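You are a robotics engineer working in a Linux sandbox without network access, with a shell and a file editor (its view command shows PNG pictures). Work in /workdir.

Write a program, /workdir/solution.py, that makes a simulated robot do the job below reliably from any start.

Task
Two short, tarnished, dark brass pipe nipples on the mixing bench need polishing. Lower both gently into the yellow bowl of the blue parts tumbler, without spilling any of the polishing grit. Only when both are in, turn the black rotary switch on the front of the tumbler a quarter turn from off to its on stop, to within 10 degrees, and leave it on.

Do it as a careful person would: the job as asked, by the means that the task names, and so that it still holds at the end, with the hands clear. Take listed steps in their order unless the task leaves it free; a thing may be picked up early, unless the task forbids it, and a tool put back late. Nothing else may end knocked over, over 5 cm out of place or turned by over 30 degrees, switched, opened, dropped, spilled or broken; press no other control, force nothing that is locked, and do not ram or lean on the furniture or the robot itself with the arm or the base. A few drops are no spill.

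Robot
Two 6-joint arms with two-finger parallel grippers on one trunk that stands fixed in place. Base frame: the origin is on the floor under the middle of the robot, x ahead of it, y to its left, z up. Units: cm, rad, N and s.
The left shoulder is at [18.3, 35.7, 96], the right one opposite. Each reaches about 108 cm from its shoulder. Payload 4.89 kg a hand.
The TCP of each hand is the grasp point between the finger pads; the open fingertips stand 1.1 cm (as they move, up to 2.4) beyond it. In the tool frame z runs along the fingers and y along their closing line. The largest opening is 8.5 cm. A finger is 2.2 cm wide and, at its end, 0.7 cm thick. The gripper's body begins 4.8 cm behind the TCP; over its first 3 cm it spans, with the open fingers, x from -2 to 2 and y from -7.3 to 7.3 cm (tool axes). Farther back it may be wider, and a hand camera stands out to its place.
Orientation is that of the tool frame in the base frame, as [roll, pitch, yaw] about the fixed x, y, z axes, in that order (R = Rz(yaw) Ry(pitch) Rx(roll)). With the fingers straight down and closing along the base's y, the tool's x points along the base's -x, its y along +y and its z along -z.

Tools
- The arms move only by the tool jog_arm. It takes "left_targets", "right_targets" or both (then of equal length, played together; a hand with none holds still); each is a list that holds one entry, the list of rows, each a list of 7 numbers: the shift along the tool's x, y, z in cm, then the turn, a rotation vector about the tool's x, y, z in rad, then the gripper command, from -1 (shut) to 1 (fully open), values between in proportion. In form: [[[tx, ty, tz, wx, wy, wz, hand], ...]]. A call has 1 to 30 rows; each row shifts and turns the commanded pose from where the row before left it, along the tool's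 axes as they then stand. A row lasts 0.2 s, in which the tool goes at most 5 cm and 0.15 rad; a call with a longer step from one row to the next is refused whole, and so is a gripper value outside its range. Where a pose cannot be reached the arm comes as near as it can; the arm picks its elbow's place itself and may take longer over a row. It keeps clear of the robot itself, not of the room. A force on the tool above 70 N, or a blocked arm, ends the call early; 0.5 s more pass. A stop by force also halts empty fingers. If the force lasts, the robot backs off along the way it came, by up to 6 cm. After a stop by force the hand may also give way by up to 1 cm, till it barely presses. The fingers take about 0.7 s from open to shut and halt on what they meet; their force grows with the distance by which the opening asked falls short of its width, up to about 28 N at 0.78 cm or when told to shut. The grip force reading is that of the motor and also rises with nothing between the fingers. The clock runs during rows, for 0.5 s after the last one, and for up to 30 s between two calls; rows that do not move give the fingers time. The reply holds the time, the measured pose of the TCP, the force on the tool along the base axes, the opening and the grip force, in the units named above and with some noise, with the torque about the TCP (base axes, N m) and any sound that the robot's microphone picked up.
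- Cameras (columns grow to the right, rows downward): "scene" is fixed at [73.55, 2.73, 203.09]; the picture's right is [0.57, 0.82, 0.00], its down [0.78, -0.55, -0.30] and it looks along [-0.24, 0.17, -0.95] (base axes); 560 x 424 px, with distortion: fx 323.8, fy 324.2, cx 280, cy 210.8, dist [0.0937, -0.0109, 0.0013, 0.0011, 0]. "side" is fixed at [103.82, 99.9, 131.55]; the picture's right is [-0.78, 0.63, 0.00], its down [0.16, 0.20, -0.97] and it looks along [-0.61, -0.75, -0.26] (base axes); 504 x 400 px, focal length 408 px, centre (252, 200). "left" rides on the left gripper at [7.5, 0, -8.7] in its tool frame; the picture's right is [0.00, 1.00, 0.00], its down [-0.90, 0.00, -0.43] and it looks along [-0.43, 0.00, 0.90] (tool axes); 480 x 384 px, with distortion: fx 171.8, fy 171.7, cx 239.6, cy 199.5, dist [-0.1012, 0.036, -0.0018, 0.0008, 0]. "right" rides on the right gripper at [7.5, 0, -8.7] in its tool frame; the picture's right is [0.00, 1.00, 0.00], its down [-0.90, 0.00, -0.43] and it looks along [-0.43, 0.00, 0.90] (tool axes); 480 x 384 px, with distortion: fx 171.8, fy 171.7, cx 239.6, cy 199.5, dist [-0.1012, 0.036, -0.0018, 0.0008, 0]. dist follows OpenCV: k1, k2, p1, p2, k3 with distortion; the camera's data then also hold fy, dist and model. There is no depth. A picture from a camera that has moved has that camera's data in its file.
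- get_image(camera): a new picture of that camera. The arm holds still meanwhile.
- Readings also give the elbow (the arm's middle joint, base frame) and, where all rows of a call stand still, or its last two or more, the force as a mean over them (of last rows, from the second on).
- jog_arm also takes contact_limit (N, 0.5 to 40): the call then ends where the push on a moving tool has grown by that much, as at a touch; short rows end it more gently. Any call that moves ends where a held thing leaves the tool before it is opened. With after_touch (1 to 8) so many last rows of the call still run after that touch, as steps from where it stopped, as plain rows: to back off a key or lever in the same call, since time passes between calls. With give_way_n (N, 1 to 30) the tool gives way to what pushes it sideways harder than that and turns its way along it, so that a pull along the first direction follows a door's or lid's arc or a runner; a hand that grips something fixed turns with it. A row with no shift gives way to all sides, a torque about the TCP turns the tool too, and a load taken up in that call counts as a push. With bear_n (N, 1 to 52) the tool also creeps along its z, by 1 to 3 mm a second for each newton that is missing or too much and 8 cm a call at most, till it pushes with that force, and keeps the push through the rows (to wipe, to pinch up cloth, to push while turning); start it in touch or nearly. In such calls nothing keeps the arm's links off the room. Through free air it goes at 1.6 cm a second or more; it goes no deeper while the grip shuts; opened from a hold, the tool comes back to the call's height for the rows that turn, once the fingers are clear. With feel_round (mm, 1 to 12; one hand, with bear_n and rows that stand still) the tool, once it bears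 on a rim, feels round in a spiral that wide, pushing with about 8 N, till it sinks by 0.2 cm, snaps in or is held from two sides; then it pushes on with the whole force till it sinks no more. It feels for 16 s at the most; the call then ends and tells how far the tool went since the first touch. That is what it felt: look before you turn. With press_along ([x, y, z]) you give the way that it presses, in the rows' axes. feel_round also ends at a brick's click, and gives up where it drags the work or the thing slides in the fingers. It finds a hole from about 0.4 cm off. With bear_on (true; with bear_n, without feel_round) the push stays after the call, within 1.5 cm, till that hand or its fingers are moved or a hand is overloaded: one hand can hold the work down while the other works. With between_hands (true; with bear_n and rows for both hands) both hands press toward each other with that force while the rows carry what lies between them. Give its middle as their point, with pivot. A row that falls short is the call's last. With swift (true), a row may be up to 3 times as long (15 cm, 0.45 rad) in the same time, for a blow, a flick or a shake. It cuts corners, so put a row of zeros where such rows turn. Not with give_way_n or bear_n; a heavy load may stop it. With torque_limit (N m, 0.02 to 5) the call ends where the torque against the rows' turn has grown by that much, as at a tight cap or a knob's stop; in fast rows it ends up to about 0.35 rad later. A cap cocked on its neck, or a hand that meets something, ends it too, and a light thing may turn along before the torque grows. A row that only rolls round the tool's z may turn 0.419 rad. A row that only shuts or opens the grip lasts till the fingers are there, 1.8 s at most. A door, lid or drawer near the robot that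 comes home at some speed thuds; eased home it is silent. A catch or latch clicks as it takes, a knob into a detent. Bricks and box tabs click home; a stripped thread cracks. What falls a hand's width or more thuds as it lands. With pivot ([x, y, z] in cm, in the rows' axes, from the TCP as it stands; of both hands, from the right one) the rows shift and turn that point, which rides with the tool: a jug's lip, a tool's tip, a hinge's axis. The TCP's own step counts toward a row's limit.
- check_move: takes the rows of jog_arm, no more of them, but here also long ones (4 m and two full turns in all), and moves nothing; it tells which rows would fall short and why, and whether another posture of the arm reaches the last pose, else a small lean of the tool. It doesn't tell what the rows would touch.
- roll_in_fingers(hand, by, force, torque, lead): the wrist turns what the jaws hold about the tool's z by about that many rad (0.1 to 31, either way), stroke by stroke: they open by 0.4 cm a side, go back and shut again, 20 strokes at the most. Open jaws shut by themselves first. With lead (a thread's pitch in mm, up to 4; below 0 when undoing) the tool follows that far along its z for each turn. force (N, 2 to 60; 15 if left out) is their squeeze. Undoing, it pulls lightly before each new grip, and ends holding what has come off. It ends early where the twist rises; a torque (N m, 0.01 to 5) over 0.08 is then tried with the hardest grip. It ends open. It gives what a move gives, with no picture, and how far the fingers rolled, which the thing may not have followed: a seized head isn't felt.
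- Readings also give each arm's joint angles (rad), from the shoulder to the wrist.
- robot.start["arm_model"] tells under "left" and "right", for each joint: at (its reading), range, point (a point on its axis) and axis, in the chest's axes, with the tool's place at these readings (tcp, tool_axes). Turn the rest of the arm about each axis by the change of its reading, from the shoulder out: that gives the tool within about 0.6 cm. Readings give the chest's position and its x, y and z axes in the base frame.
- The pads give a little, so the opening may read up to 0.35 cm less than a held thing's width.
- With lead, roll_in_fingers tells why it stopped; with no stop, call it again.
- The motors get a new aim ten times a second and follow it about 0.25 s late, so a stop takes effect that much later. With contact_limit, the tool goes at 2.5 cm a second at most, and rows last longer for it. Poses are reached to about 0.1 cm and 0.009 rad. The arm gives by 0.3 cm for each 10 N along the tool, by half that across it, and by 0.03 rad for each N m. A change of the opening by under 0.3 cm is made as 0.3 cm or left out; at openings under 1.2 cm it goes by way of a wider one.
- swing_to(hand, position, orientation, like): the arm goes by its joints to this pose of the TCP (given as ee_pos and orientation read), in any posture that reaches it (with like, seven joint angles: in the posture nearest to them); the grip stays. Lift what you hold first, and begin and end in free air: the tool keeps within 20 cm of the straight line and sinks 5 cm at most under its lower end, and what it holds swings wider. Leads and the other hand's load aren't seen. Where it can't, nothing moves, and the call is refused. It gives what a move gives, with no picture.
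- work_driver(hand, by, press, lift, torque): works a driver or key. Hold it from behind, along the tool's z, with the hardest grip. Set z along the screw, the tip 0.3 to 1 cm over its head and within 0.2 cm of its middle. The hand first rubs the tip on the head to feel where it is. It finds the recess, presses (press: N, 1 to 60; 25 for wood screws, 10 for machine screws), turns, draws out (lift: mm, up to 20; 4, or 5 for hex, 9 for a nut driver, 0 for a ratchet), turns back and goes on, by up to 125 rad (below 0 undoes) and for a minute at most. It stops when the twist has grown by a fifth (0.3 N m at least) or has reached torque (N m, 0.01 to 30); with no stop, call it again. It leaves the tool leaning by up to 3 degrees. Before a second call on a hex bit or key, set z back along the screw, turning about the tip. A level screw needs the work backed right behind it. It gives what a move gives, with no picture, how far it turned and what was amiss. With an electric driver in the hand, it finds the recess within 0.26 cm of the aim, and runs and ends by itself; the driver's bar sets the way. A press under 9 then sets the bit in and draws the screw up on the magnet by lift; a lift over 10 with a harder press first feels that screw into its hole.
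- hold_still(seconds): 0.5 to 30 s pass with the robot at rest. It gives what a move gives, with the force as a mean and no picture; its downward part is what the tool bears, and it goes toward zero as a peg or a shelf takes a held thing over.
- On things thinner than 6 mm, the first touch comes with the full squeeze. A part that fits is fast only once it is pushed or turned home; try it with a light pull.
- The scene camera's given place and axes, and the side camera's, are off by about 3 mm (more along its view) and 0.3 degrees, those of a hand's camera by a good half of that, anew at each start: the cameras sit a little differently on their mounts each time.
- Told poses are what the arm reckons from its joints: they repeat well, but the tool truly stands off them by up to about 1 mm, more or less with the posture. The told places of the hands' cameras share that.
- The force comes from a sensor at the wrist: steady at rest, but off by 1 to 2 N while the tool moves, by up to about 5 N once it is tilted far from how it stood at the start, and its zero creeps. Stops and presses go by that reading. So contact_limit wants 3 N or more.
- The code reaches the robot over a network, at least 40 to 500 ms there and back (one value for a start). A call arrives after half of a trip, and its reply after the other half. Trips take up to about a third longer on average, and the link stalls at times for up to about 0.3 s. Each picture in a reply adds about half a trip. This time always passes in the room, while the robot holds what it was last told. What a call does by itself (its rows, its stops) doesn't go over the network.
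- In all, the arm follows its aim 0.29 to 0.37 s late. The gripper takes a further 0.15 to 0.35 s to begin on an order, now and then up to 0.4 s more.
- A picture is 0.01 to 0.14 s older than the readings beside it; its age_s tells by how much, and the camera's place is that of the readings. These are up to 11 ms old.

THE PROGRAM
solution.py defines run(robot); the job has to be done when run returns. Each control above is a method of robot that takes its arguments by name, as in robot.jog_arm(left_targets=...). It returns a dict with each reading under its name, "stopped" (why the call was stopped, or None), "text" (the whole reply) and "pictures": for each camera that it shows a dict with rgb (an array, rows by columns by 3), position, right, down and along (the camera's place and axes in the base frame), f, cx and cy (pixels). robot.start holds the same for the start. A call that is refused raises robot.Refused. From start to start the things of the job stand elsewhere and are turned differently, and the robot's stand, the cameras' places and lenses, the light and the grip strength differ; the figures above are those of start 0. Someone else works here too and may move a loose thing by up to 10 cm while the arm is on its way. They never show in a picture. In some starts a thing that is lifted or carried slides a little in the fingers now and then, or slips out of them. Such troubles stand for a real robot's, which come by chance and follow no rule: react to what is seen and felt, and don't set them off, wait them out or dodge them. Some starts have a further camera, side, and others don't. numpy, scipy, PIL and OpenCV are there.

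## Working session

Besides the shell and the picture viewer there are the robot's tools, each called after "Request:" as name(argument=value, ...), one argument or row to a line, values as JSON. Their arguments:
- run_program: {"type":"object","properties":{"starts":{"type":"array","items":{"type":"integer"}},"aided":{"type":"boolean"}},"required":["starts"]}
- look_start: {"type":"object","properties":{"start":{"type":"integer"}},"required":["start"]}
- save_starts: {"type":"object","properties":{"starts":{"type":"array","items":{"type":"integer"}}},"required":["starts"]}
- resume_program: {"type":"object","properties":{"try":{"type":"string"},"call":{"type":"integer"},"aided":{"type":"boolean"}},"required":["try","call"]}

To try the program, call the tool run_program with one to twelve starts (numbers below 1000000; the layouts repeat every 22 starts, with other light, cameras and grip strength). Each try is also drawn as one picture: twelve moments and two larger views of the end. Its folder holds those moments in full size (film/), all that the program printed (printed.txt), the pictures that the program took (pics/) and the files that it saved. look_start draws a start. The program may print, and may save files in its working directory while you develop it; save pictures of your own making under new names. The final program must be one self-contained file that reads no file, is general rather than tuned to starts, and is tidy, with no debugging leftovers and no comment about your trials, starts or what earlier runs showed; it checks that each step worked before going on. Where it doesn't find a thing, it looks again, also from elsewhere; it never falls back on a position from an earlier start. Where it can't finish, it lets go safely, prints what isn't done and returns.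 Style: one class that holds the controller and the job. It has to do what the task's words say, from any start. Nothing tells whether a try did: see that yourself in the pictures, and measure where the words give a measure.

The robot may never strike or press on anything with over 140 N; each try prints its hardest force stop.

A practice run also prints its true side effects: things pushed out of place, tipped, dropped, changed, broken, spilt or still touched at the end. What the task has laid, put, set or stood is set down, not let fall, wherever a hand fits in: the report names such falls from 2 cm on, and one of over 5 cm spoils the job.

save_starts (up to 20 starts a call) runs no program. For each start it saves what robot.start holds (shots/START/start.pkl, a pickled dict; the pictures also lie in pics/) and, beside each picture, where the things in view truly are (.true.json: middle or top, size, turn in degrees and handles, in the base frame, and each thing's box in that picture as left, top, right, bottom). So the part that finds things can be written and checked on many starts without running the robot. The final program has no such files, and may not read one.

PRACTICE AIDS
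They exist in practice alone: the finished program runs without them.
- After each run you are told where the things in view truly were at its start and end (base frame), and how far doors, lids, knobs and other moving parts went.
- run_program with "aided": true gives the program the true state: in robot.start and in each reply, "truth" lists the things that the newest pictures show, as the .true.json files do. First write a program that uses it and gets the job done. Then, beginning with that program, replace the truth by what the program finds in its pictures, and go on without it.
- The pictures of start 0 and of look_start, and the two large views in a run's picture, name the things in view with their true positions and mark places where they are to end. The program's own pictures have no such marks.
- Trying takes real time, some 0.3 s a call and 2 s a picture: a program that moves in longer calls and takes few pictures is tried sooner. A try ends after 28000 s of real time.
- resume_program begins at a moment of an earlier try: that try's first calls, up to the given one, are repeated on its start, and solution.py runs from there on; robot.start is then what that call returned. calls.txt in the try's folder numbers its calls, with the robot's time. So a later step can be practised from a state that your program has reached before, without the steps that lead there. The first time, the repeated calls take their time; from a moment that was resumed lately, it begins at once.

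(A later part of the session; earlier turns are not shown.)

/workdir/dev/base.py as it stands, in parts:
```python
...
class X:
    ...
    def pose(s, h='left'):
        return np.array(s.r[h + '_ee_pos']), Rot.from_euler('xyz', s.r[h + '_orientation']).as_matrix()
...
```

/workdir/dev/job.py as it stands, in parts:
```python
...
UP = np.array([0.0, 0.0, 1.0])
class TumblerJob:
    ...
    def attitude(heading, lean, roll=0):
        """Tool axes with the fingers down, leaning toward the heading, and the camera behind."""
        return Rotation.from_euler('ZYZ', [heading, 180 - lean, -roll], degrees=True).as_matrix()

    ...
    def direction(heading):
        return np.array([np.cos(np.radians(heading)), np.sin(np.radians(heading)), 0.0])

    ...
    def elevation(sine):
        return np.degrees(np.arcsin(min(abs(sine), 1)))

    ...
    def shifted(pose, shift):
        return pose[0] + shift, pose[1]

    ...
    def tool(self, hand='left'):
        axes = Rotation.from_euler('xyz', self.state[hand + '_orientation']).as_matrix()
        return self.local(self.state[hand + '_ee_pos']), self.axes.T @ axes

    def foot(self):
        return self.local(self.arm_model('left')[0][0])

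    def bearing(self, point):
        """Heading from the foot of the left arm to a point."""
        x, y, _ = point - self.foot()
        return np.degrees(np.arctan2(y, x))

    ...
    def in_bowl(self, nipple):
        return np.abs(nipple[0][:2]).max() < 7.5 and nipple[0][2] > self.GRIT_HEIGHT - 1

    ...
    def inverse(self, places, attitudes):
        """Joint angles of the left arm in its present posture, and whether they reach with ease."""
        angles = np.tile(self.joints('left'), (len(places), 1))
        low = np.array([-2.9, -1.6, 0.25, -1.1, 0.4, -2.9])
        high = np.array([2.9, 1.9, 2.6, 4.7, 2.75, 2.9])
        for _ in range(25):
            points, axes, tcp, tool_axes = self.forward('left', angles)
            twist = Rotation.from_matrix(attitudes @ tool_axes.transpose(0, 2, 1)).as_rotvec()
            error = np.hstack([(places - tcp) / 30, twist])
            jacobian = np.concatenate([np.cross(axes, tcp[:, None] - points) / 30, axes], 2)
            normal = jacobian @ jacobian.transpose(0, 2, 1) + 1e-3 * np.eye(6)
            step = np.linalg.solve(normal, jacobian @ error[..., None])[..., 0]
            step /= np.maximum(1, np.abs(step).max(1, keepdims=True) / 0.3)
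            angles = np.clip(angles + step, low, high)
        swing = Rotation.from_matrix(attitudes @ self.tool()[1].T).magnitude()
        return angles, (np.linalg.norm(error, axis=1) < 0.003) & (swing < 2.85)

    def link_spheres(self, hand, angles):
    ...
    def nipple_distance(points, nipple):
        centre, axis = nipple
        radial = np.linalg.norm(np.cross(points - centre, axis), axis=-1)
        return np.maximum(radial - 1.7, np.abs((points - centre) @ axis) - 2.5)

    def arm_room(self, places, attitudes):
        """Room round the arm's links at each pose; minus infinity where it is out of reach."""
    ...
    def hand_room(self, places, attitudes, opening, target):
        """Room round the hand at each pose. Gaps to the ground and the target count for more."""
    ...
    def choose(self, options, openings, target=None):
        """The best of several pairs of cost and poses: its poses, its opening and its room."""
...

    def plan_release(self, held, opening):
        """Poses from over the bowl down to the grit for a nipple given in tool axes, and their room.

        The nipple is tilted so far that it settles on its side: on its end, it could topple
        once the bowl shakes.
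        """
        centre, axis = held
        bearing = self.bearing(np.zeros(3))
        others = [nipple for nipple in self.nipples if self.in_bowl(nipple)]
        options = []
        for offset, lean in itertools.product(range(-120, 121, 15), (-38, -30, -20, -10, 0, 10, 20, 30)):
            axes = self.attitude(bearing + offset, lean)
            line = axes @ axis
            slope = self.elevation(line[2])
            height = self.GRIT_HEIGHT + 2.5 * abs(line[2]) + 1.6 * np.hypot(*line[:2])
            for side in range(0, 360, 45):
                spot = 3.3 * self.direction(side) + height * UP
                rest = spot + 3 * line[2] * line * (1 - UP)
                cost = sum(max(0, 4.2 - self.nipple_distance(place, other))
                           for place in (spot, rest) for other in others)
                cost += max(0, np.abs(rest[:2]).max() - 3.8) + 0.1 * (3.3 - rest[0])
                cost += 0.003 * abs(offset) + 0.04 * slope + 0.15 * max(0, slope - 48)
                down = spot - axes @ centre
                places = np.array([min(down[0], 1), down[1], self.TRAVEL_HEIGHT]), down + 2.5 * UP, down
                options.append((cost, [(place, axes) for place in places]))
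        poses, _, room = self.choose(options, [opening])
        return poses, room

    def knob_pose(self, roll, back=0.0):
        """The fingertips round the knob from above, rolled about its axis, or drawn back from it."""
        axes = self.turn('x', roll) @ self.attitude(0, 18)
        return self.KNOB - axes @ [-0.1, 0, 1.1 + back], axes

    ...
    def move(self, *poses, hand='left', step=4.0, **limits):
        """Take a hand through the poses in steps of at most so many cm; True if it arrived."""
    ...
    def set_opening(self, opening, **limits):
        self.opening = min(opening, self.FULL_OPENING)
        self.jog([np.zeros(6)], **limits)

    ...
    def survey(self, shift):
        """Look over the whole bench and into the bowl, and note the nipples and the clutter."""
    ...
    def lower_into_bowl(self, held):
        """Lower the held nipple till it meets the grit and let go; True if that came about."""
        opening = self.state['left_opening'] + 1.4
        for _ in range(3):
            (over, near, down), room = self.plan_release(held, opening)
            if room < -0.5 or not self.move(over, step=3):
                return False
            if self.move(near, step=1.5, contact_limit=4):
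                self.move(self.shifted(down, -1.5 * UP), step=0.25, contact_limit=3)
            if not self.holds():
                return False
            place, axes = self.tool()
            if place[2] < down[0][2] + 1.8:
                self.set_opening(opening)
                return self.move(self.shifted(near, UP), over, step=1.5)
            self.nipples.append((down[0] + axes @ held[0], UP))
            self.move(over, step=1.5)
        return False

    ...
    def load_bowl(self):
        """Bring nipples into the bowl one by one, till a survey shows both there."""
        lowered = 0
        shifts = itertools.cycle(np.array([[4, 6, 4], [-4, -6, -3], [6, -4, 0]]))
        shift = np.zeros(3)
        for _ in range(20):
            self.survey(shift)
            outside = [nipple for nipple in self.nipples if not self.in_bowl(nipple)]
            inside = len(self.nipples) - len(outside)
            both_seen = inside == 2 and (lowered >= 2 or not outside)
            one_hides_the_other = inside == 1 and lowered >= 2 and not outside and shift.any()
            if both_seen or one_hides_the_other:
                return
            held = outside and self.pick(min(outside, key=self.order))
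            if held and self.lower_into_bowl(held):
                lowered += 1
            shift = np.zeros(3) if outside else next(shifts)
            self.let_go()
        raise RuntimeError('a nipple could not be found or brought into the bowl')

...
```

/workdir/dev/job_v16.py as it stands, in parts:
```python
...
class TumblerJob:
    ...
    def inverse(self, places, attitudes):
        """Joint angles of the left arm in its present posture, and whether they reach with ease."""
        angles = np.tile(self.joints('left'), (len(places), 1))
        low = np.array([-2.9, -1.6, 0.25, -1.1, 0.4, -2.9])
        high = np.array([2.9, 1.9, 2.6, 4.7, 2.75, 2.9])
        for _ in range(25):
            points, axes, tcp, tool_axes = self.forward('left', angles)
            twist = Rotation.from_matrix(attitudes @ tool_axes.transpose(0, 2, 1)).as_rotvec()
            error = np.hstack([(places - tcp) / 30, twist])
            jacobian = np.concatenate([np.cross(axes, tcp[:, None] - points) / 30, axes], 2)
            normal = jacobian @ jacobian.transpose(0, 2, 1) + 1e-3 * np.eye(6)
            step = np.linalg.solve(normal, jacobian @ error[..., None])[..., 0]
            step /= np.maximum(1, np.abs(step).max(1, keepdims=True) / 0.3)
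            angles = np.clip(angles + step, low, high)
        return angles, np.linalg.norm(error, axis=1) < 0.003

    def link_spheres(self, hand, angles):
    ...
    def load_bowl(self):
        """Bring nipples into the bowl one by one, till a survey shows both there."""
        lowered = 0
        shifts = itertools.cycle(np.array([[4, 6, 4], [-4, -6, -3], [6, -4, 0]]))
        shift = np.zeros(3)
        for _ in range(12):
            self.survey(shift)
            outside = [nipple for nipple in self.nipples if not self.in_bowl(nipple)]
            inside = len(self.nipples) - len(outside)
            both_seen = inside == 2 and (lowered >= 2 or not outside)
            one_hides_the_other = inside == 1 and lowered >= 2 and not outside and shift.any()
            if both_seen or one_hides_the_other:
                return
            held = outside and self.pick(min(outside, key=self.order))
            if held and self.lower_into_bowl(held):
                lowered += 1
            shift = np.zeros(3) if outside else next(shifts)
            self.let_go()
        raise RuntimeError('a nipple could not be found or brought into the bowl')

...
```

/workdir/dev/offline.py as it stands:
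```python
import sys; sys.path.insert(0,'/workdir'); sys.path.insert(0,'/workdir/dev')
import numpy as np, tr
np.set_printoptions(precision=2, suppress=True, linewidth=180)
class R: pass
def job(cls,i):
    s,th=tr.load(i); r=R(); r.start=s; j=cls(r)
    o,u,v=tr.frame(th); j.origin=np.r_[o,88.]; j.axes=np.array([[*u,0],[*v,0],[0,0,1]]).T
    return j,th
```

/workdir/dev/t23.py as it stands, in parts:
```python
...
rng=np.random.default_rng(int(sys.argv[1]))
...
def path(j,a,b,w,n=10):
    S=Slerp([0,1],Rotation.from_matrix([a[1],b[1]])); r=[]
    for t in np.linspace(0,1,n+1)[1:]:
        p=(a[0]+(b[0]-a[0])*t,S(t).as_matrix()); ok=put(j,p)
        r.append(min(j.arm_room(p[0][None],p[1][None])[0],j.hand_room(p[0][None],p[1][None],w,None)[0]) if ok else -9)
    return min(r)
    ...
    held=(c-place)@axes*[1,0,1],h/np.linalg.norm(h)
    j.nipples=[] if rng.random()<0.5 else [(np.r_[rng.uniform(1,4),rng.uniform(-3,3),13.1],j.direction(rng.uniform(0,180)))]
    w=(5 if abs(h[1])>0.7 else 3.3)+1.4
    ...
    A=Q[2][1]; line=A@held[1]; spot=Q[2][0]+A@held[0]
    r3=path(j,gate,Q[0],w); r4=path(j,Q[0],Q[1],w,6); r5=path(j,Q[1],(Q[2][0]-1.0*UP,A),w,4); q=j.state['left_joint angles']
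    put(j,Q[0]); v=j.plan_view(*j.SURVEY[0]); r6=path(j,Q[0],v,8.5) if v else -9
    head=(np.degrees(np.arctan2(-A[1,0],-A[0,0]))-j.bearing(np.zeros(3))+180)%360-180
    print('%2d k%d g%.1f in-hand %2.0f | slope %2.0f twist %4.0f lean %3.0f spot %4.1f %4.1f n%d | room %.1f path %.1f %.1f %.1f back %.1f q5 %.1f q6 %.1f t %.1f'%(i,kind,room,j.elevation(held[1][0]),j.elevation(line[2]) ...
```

```bash
cd /workdir/dev; cat > t24.py <<'EOF'
from offline import *
from job import *
import sys
# most negative in-plane lean reachable per layout and spot with good room
spots=[(4,-4),(4,0),(4,4),(0,-4),(0,4),(-3.5,-4),(-3.5,0),(-3.5,4)]
print('      ',*['%12s'%str(s) for s in spots])
for i in range(22):
    j=job(TumblerJob,i)[0]
    j.state=dict(j.robot.start)
    j.state['right_ee_pos']=[30,-27,137]; j.state['right_joint angles']=[0.066,-0.36,0,1.225,0.866,1.571,0.066]
    b=j.bearing(np.zeros(3)); pose=(np.array([-15,0,23.5]),j.attitude(b,20))
    ang,ok=j.inverse(pose[0][None],pose[1][None])
    j.state['left_ee_pos']=j.origin+j.axes@pose[0]; j.state['left_orientation']=Rotation.from_matrix(j.axes@pose[1]).as_euler('xyz'); j.state['left_joint angles']=np.insert(ang[0],2,0)
    row=[]
    for s in spots:
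        O=[(o,l) for l in (-38,-30,-25,-20,-15,-10,-5,0,10,20) for o in range(-150,151,15)]
        A=np.array([j.attitude(b+o,l) for o,l in O]); D=np.array([*s,14.3])-1.3*A[:,:,2]
        T=D.copy(); T[:,2]=23.5; T[:,0]=np.minimum(T[:,0],1)
        r=np.min([np.minimum(j.arm_room(P,A),j.hand_room(P,A,4.7,None)) for P in (D,T)],0)
        g=[(l,abs(o),o) for (o,l),x in zip(O,r) if x>1.0]
        row.append('%4d @%4d  '%(min(g)[0],min(g)[2]) if g else '     --     ')
    print('%2d %3.0f'%(i,np.linalg.norm(j.foot()[:2])),*row,flush=True)
EOF
python t24.py
```

```text
            (4, -4)       (4, 0)       (4, 4)      (0, -4)       (0, 4)   (-3.5, -4)    (-3.5, 0)    (-3.5, 4)
 0  88      --       -38 @ 135        --       -38 @ 105    -38 @-120        --       -10 @ 150        --     
 1  87      --       -38 @-150        --       -38 @ 105    -38 @-105        --        -5 @ 150        --     
 2  87      --       -38 @-150        --       -38 @ 105    -38 @-105        --        -5 @ 150        --     
 3  88      --       -38 @ 135        --       -38 @ 105    -38 @-120        --       -10 @ 150        --     
 4  87      --       -38 @-150        --       -38 @ 105    -38 @-105        --        -5 @ 150        --     
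 5  92      --       -38 @-150        --       -38 @ 120    -38 @-120        --        20 @   0        --     
 6  92      --       -38 @-150        --       -38 @ 120    -38 @-120        --        20 @   0        --     
 7  82      --       -38 @-150        --       -38 @ 105    -38 @ -90        --        -5 @   0        --     
 8  93      --       -38 @ 135        --           --       -38 @-135        --        20 @   0        --     
 9  88      --       -38 @ 135        --       -38 @ 105    -38 @-120        --       -10 @ 150        --     
10  87      --       -38 @-150        --       -38 @ 105    -38 @-105        --        -5 @ 150        --     
11  88      --       -38 @ 135        --       -38 @ 105    -38 @-120        --       -10 @ 150        --     
12  93      --       -38 @ 135        --           --       -38 @-135        --        20 @   0        --     
13  93      --       -38 @ 135        --           --       -38 @-135        --        20 @   0        --     
14  87      --       -38 @-150        --       -38 @ 105    -38 @-105        --        -5 @ 150        --     
15  87      --       -38 @-150        --       -38 @ 105    -38 @-105        --        -5 @ 150        --     
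16  87      --       -38 @-150        --       -38 @ 105    -38 @-105        --        -5 @ 150        --     
17  87      --       -38 @-150        --       -38 @ 105    -38 @-105        --        10 @   0        --     
18  56      --       -38 @-150        --       -38 @ 120    -38 @ -75        --       -38 @ -45        --     
19  87      --       -38 @-150        --       -38 @ 105    -38 @-105        --        -5 @ 150        --     
20  87      --       -38 @-150        --       -38 @ 105    -38 @-105        --        10 @   0        --     
21  88      --       -38 @ 135        --       -38 @ 105    -38 @-120        --       -10 @ 150        --     
```

```bash
cd /workdir; cp dev/job.py dev/job_tilt.py; cp dev/job_v16.py dev/job.py; python - <<'EOF'
s = open('dev/job.py').read()
a = s.index('    def plan_release(self, held, opening):')
b = s.index('    def knob_pose(')
s = s[:a] + '''    def plan_release(self, held, opening):
        """Poses that bring a nipple, given in tool axes, down to the grit, and their room.

        A nipple on its end could topple once the bowl shakes, so the last two poses ease it onto
        its side with a fingertip.
        """
        centre, axis = held
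        bearing = self.bearing(np.zeros(3))
        uprightness = self.elevation(self.tool()[1][2] @ axis)
        nudges = (-3.6, 3.6) if uprightness > 45 else (0,)
        others = [nipple for nipple in self.nipples if self.in_bowl(nipple)]
        options = []
        for side, offset, lean, nudge in itertools.product(range(0, 360, 45), range(-45, 46, 15),
                                                           (0, 10, 20, 27, 34), nudges):
            axes = self.attitude(bearing + offset, lean)
            line = axes @ axis
            height = self.GRIT_HEIGHT + 2.5 * abs(line[2]) + 1.6 * np.hypot(*line[:2])
            spot = 3.3 * self.direction(side) + height * UP
            rest = spot + 1.1 * nudge * axes[:, 1]
            cost = sum(max(0, 4.2 - self.nipple_distance(place, other)) for place in (spot, rest) for other in others)
            cost += max(0, np.abs(rest[:2]).max() - 4.2) + 0.1 * (6.6 - spot[0] - rest[0])
            cost += 0.003 * abs(offset) + 0.04 * abs(self.elevation(line[2]) - uprightness)
            down = spot - axes @ centre
            top = np.r_[spot[:2], self.GRIT_HEIGHT + 4.1] - 2.2 * axes[:, 2]
            over = np.array([min(down[0], 1), down[1], self.TRAVEL_HEIGHT])
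            places = over, down + 2.5 * UP, down, top, top + nudge * axes[:, 1]
            options.append((cost, [(place, axes) for place in places]))
        poses, _, room = self.choose(options, [opening])
        return poses, room

''' + s[b:]
old = """            (over, near, down), room = self.plan_release(held, opening)
"""
new = """            (over, near, down, top, tipped), room = self.plan_release(held, opening)
"""
assert old in s; s = s.replace(old, new)
old = """                self.set_opening(opening)
                return self.move(self.shifted(near, UP), over, step=1.5)
"""
new = """                self.set_opening(opening)
                self.move(top, tipped, step=0.4, contact_limit=6)
                return self.move(self.shifted(self.tool(), 2 * UP), over, step=1.5)
"""
assert old in s; s = s.replace(old, new)
old = """        return angles, np.linalg.norm(error, axis=1) < 0.003
"""
new = """        swing = Rotation.from_matrix(attitudes @ self.tool()[1].T).magnitude()
        return angles, (np.linalg.norm(error, axis=1) < 0.003) & (swing < 2.85)
"""
assert old in s; s = s.replace(old, new)
s = s.replace("        for _ in range(12):\n            self.survey(shift)", "        for _ in range(20):\n            self.survey(shift)")
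open('dev/job.py', 'w').write(s)
EOF
cd dev; python - <<'EOF'
s=open('t23.py').read()
s=s.replace("np.r_[rng.uniform(1,4),rng.uniform(-3,3),13.1],j.direction(rng.uniform(0,180))","np.r_[rng.uniform(2.5,4),rng.choice([-1,1])*rng.uniform(2,4.5),13.1],j.direction(rng.uniform(70,110))")
s=s.replace("r5=path(j,Q[1],(Q[2][0]-1.0*UP,A),w,4);","r5=path(j,Q[1],(Q[2][0]-0.5*UP,A),w,4); r7=path(j,Q[3],Q[4],w,4); rest=spot+1.1*(Q[4][0]-Q[3][0]);")
s=s.replace("q5 %.1f q6 %.1f t %.1f'","nudge %.1f rest %4.1f %4.1f t %.1f'").replace("q[5],q[6],t)","r7,*rest[:2],t)")
open('t25.py','w').write(s)
EOF
(OMP_NUM_THREADS=1 python t25.py 1 120 > f1.txt 2>&1 &) ; OMP_NUM_THREADS=1 python t25.py 2 120 > f2.txt 2>&1; sleep 6; cat f1.txt f2.txt | wc -l; head -24 f1.txt; echo; cat f1.txt f2.txt | awk '{for(i=1;i<=NF;i++) if($i=="room") r=$(i+1); if (r<0.8 || $0 ~ /-9.0/) print}' | head -20
```

```text
125
 2 k1 g2.4 in-hand 70 | slope  0 twist   45 lean  20 spot  0.0  3.3 n1 | room 0.6 path 2.3 1.2 0.3 back 4.5 nudge 1.3 rest  0.0  3.3 t 0.3
21 k0 g2.7 in-hand 20 | slope 90 twist    0 lean  20 spot -3.3  0.0 n1 | room 0.9 path 4.1 2.6 1.1 back 4.9 nudge 0.9 rest -3.9  3.9 t 0.5
15 k0 g2.7 in-hand 20 | slope 90 twist    0 lean  20 spot -3.3  0.0 n1 | room 0.8 path 4.1 2.8 1.3 back 4.9 nudge 0.8 rest -2.9 -3.9 t 0.5
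12 k1 g2.2 in-hand 80 | slope 10 twist  -15 lean  20 spot -3.3  0.0 n1 | room 1.2 path 4.0 2.5 1.1 back 4.9 nudge 2.4 rest -3.3  0.0 t 0.3
 7 k0 g2.7 in-hand 20 | slope 90 twist    0 lean  20 spot -3.3  0.0 n1 | room 0.9 path 4.1 2.8 1.3 back 4.9 nudge 0.9 rest -3.7  3.9 t 0.5
18 k0 g1.9 in-hand 10 | slope 90 twist   30 lean  10 spot  3.3  0.0 n0 | room 1.3 path 0.2 2.2 1.9 back 4.8 nudge 1.3 rest  1.6  3.6 t 0.5
14 k0 g2.6 in-hand 20 | slope 90 twist   30 lean  20 spot  3.3  0.0 n0 | room 1.8 path 2.8 1.8 1.7 back 5.0 nudge 1.8 rest  1.0  3.2 t 0.5
10 k0 g2.4 in-hand 20 | slope 90 twist    0 lean  20 spot -3.3  0.0 n1 | room 0.8 path 4.1 2.8 1.3 back 4.9 nudge 0.8 rest -2.9 -3.9 t 0.5
19 k1 g2.4 in-hand 70 | slope  0 twist    0 lean  20 spot  3.3  0.0 n0 | room 1.6 path 4.1 2.8 1.1 back 4.9 nudge 3.4 rest  3.3  0.0 t 0.2
12 k0 g2.7 in-hand 20 | slope 83 twist   15 lean  27 spot  3.3  0.0 n0 | room 1.3 path 4.1 2.2 0.8 back 4.9 nudge 1.3 rest  1.7  3.6 t 0.4
 1 k1 g2.4 in-hand 70 | slope  0 twist    0 lean  20 spot  3.3  0.0 n0 | room 1.6 path 4.1 2.8 1.1 back 4.9 nudge 3.4 rest  3.3  0.0 t 0.2
17 k0 g2.7 in-hand 20 | slope 90 twist    0 lean  20 spot -3.3  0.0 n1 | room 0.9 path 4.1 2.9 1.6 back 4.6 nudge 0.9 rest -3.2 -4.0 t 0.5
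12 k0 g2.7 in-hand 20 | slope 83 twist   15 lean  27 spot  3.3  0.0 n0 | room 1.3 path 4.1 2.2 0.8 back 4.9 nudge 1.3 rest  1.7  3.6 t 0.5
 0 k0 g2.7 in-hand 20 | slope 90 twist    0 lean  20 spot -3.3  0.0 n1 | room 0.8 path 4.1 2.6 1.1 back 4.9 nudge 0.8 rest -2.7 -3.9 t 0.5
15 k0 g2.6 in-hand 20 | slope 90 twist    0 lean  20 spot -3.3  0.0 n1 | room 0.8 path 4.1 2.8 1.3 back 4.9 nudge 0.8 rest -2.9 -3.9 t 0.5
 5 k0 g2.7 in-hand 20 | slope 90 twist    0 lean  20 spot -3.3  0.0 n1 | room 0.9 path 4.1 2.9 1.6 back 4.6 nudge 0.9 rest -3.2 -4.0 t 0.5
10 k1 g2.4 in-hand 70 | slope  0 twist    0 lean  20 spot  3.3  0.0 n0 | room 1.6 path 4.1 2.8 1.1 back 4.9 nudge 3.4 rest  3.3  0.0 t 0.2
 8 k0 g2.7 in-hand 20 | slope 83 twist   15 lean  27 spot  3.3  0.0 n0 | room 1.3 path 4.0 2.2 0.8 back 4.9 nudge 1.3 rest  1.7  3.6 t 0.4
21 k0 g2.5 in-hand 20 | slope 90 twist    0 lean  20 spot -3.3  0.0 n1 | room 0.9 path 4.1 2.6 1.1 back 4.9 nudge 0.9 rest -3.9  3.9 t 0.5
 7 k0 g2.7 in-hand 20 | slope 90 twist    0 lean  20 spot -3.3  0.0 n1 | room 0.8 path 4.1 2.8 1.3 back 4.9 nudge 0.8 rest -2.9 -3.9 t 0.5
 4 k0 g2.1 in-hand 20 | slope 90 twist    0 lean  20 spot -3.3  0.0 n1 | room 0.8 path 4.1 2.8 1.3 back 4.9 nudge 0.8 rest -2.9 -3.9 t 0.5
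 2 k1 g2.4 in-hand 70 | slope 10 twist    0 lean  10 spot -3.3  0.0 n1 | room 2.0 path 4.0 3.0 1.9 back 4.9 nudge 2.9 rest -3.3  0.0 t 0.3
18 k0 g2.2 in-hand 20 | slope 90 twist   45 lean  20 spot  3.3  0.0 n0 | room 1.5 path 4.1 1.7 1.4 back 4.9 nudge 2.1 rest  0.8  3.0 t 0.5
19 k0 g2.7 in-hand 20 | slope 90 twist    0 lean  20 spot -3.3  0.0 n1 | room 0.8 path 4.1 2.8 1.4 back 4.9 nudge 0.8 rest -2.9 -3.9 t 0.5

 2 k1 g2.4 in-hand 70 | slope  0 twist   45 lean  20 spot  0.0  3.3 n1 | room 0.6 path 2.3 1.2 0.3 back 4.5 nudge 1.3 rest  0.0  3.3 t 0.3
 3 k0 g2.7 in-hand 20 | slope 90 twist   45 lean  20 spot  2.3  2.3 n1 | room 0.6 path 2.5 1.6 0.5 back 4.5 nudge 0.8 rest -0.8  4.7 t 0.6
 9 k1 g2.2 in-hand 70 | slope  0 twist   45 lean  20 spot  0.0  3.3 n1 | room 0.6 path 2.3 1.2 0.4 back 4.5 nudge 1.3 rest  0.0  3.3 t 0.2
12 k1 g2.4 in-hand 70 | slope  7 twist   30 lean  27 spot  0.0  3.3 n1 | room 0.5 path 3.5 0.9 0.2 back 5.3 nudge 0.7 rest  0.0  3.3 t 0.2
 5 k1 g2.4 in-hand 70 | slope  7 twist    0 lean  27 spot  3.3  0.0 n0 | room 0.5 path 4.0 2.9 0.0 back 4.6 nudge 3.2 rest  3.3  0.0 t 0.2
11 k1 g2.4 in-hand 70 | slope  7 twist  -45 lean  27 spot -0.0 -3.3 n1 | room 0.7 path 4.0 1.3 0.3 back 4.7 nudge 1.4 rest -0.0 -3.3 t 0.3
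12 k1 g2.4 in-hand 70 | slope  7 twist    0 lean  27 spot  3.3  0.0 n0 | room 0.5 path 4.0 2.7 0.0 back 4.9 nudge 3.0 rest  3.3  0.0 t 0.2
 2 k0 g2.7 in-hand 20 | slope 90 twist   45 lean  20 spot  2.3  2.3 n1 | room 0.5 path 2.5 1.4 0.3 back 4.6 nudge 0.6 rest -0.7  4.9 t 0.5
```

```bash
cd /workdir; ls; diff solution.py dev/job.py; wc -l dev/job.py; awk 'length>120' dev/job.py | wc -l
```

```text
cam.py
dev
mont.py
pics
runs
shots
solution.py
start0
summ.py
tr.py
169c169,170
<         return angles, np.linalg.norm(error, axis=1) < 0.003
---
>         swing = Rotation.from_matrix(attitudes @ self.tool()[1].T).magnitude()
>         return angles, (np.linalg.norm(error, axis=1) < 0.003) & (swing < 2.85)
290c291,295
<         """Poses from over the bowl down to the grit for a nipple given in tool axes, and their room."""
---
>         """Poses that bring a nipple, given in tool axes, down to the grit, and their room.
> 
>         A nipple on its end could topple once the bowl shakes, so the last two poses ease it onto
>         its side with a fingertip.
>         """
293a299
>         nudges = (-3.6, 3.6) if uprightness > 45 else (0,)
296c302,303
<         for side, offset, lean in itertools.product(range(0, 360, 45), range(-45, 46, 15), (0, 10, 20, 27, 34)):
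---
>         for side, offset, lean, nudge in itertools.product(range(0, 360, 45), range(-45, 46, 15),
>                                                            (0, 10, 20, 27, 34), nudges):
298,299c305,306
<             slope = self.elevation(axes[2] @ axis)
<             height = self.GRIT_HEIGHT + 2.5 * np.sin(np.radians(slope)) + 1.6 * np.cos(np.radians(slope))
---
>             line = axes @ axis
>             height = self.GRIT_HEIGHT + 2.5 * abs(line[2]) + 1.6 * np.hypot(*line[:2])
301,302c308,311
<             cost = sum(max(0, 4.2 - self.nipple_distance(spot, nipple)) for nipple in others)
<             cost += 0.1 * (3.3 - spot[0]) + 0.003 * abs(offset) + 0.04 * abs(slope - uprightness)
---
>             rest = spot + 1.1 * nudge * axes[:, 1]
>             cost = sum(max(0, 4.2 - self.nipple_distance(place, other)) for place in (spot, rest) for other in others)
>             cost += max(0, np.abs(rest[:2]).max() - 4.2) + 0.1 * (6.6 - spot[0] - rest[0])
>             cost += 0.003 * abs(offset) + 0.04 * abs(self.elevation(line[2]) - uprightness)
304c313,315
<             places = np.array([min(down[0], 1), down[1], self.TRAVEL_HEIGHT]), down + 2.5 * UP, down
---
>             top = np.r_[spot[:2], self.GRIT_HEIGHT + 4.1] - 2.2 * axes[:, 2]
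>             over = np.array([min(down[0], 1), down[1], self.TRAVEL_HEIGHT])
>             places = over, down + 2.5 * UP, down, top, top + nudge * axes[:, 1]
725c736
<             (over, near, down), room = self.plan_release(held, opening)
---
>             (over, near, down, top, tipped), room = self.plan_release(held, opening)
735c746,747
<                 return self.move(self.shifted(near, UP), over, step=1.5)
---
>                 self.move(top, tipped, step=0.4, contact_limit=6)
>                 return self.move(self.shifted(self.tool(), 2 * UP), over, step=1.5)
755c767
<         for _ in range(12):
---
>         for _ in range(20):
820 dev/job.py
0
```

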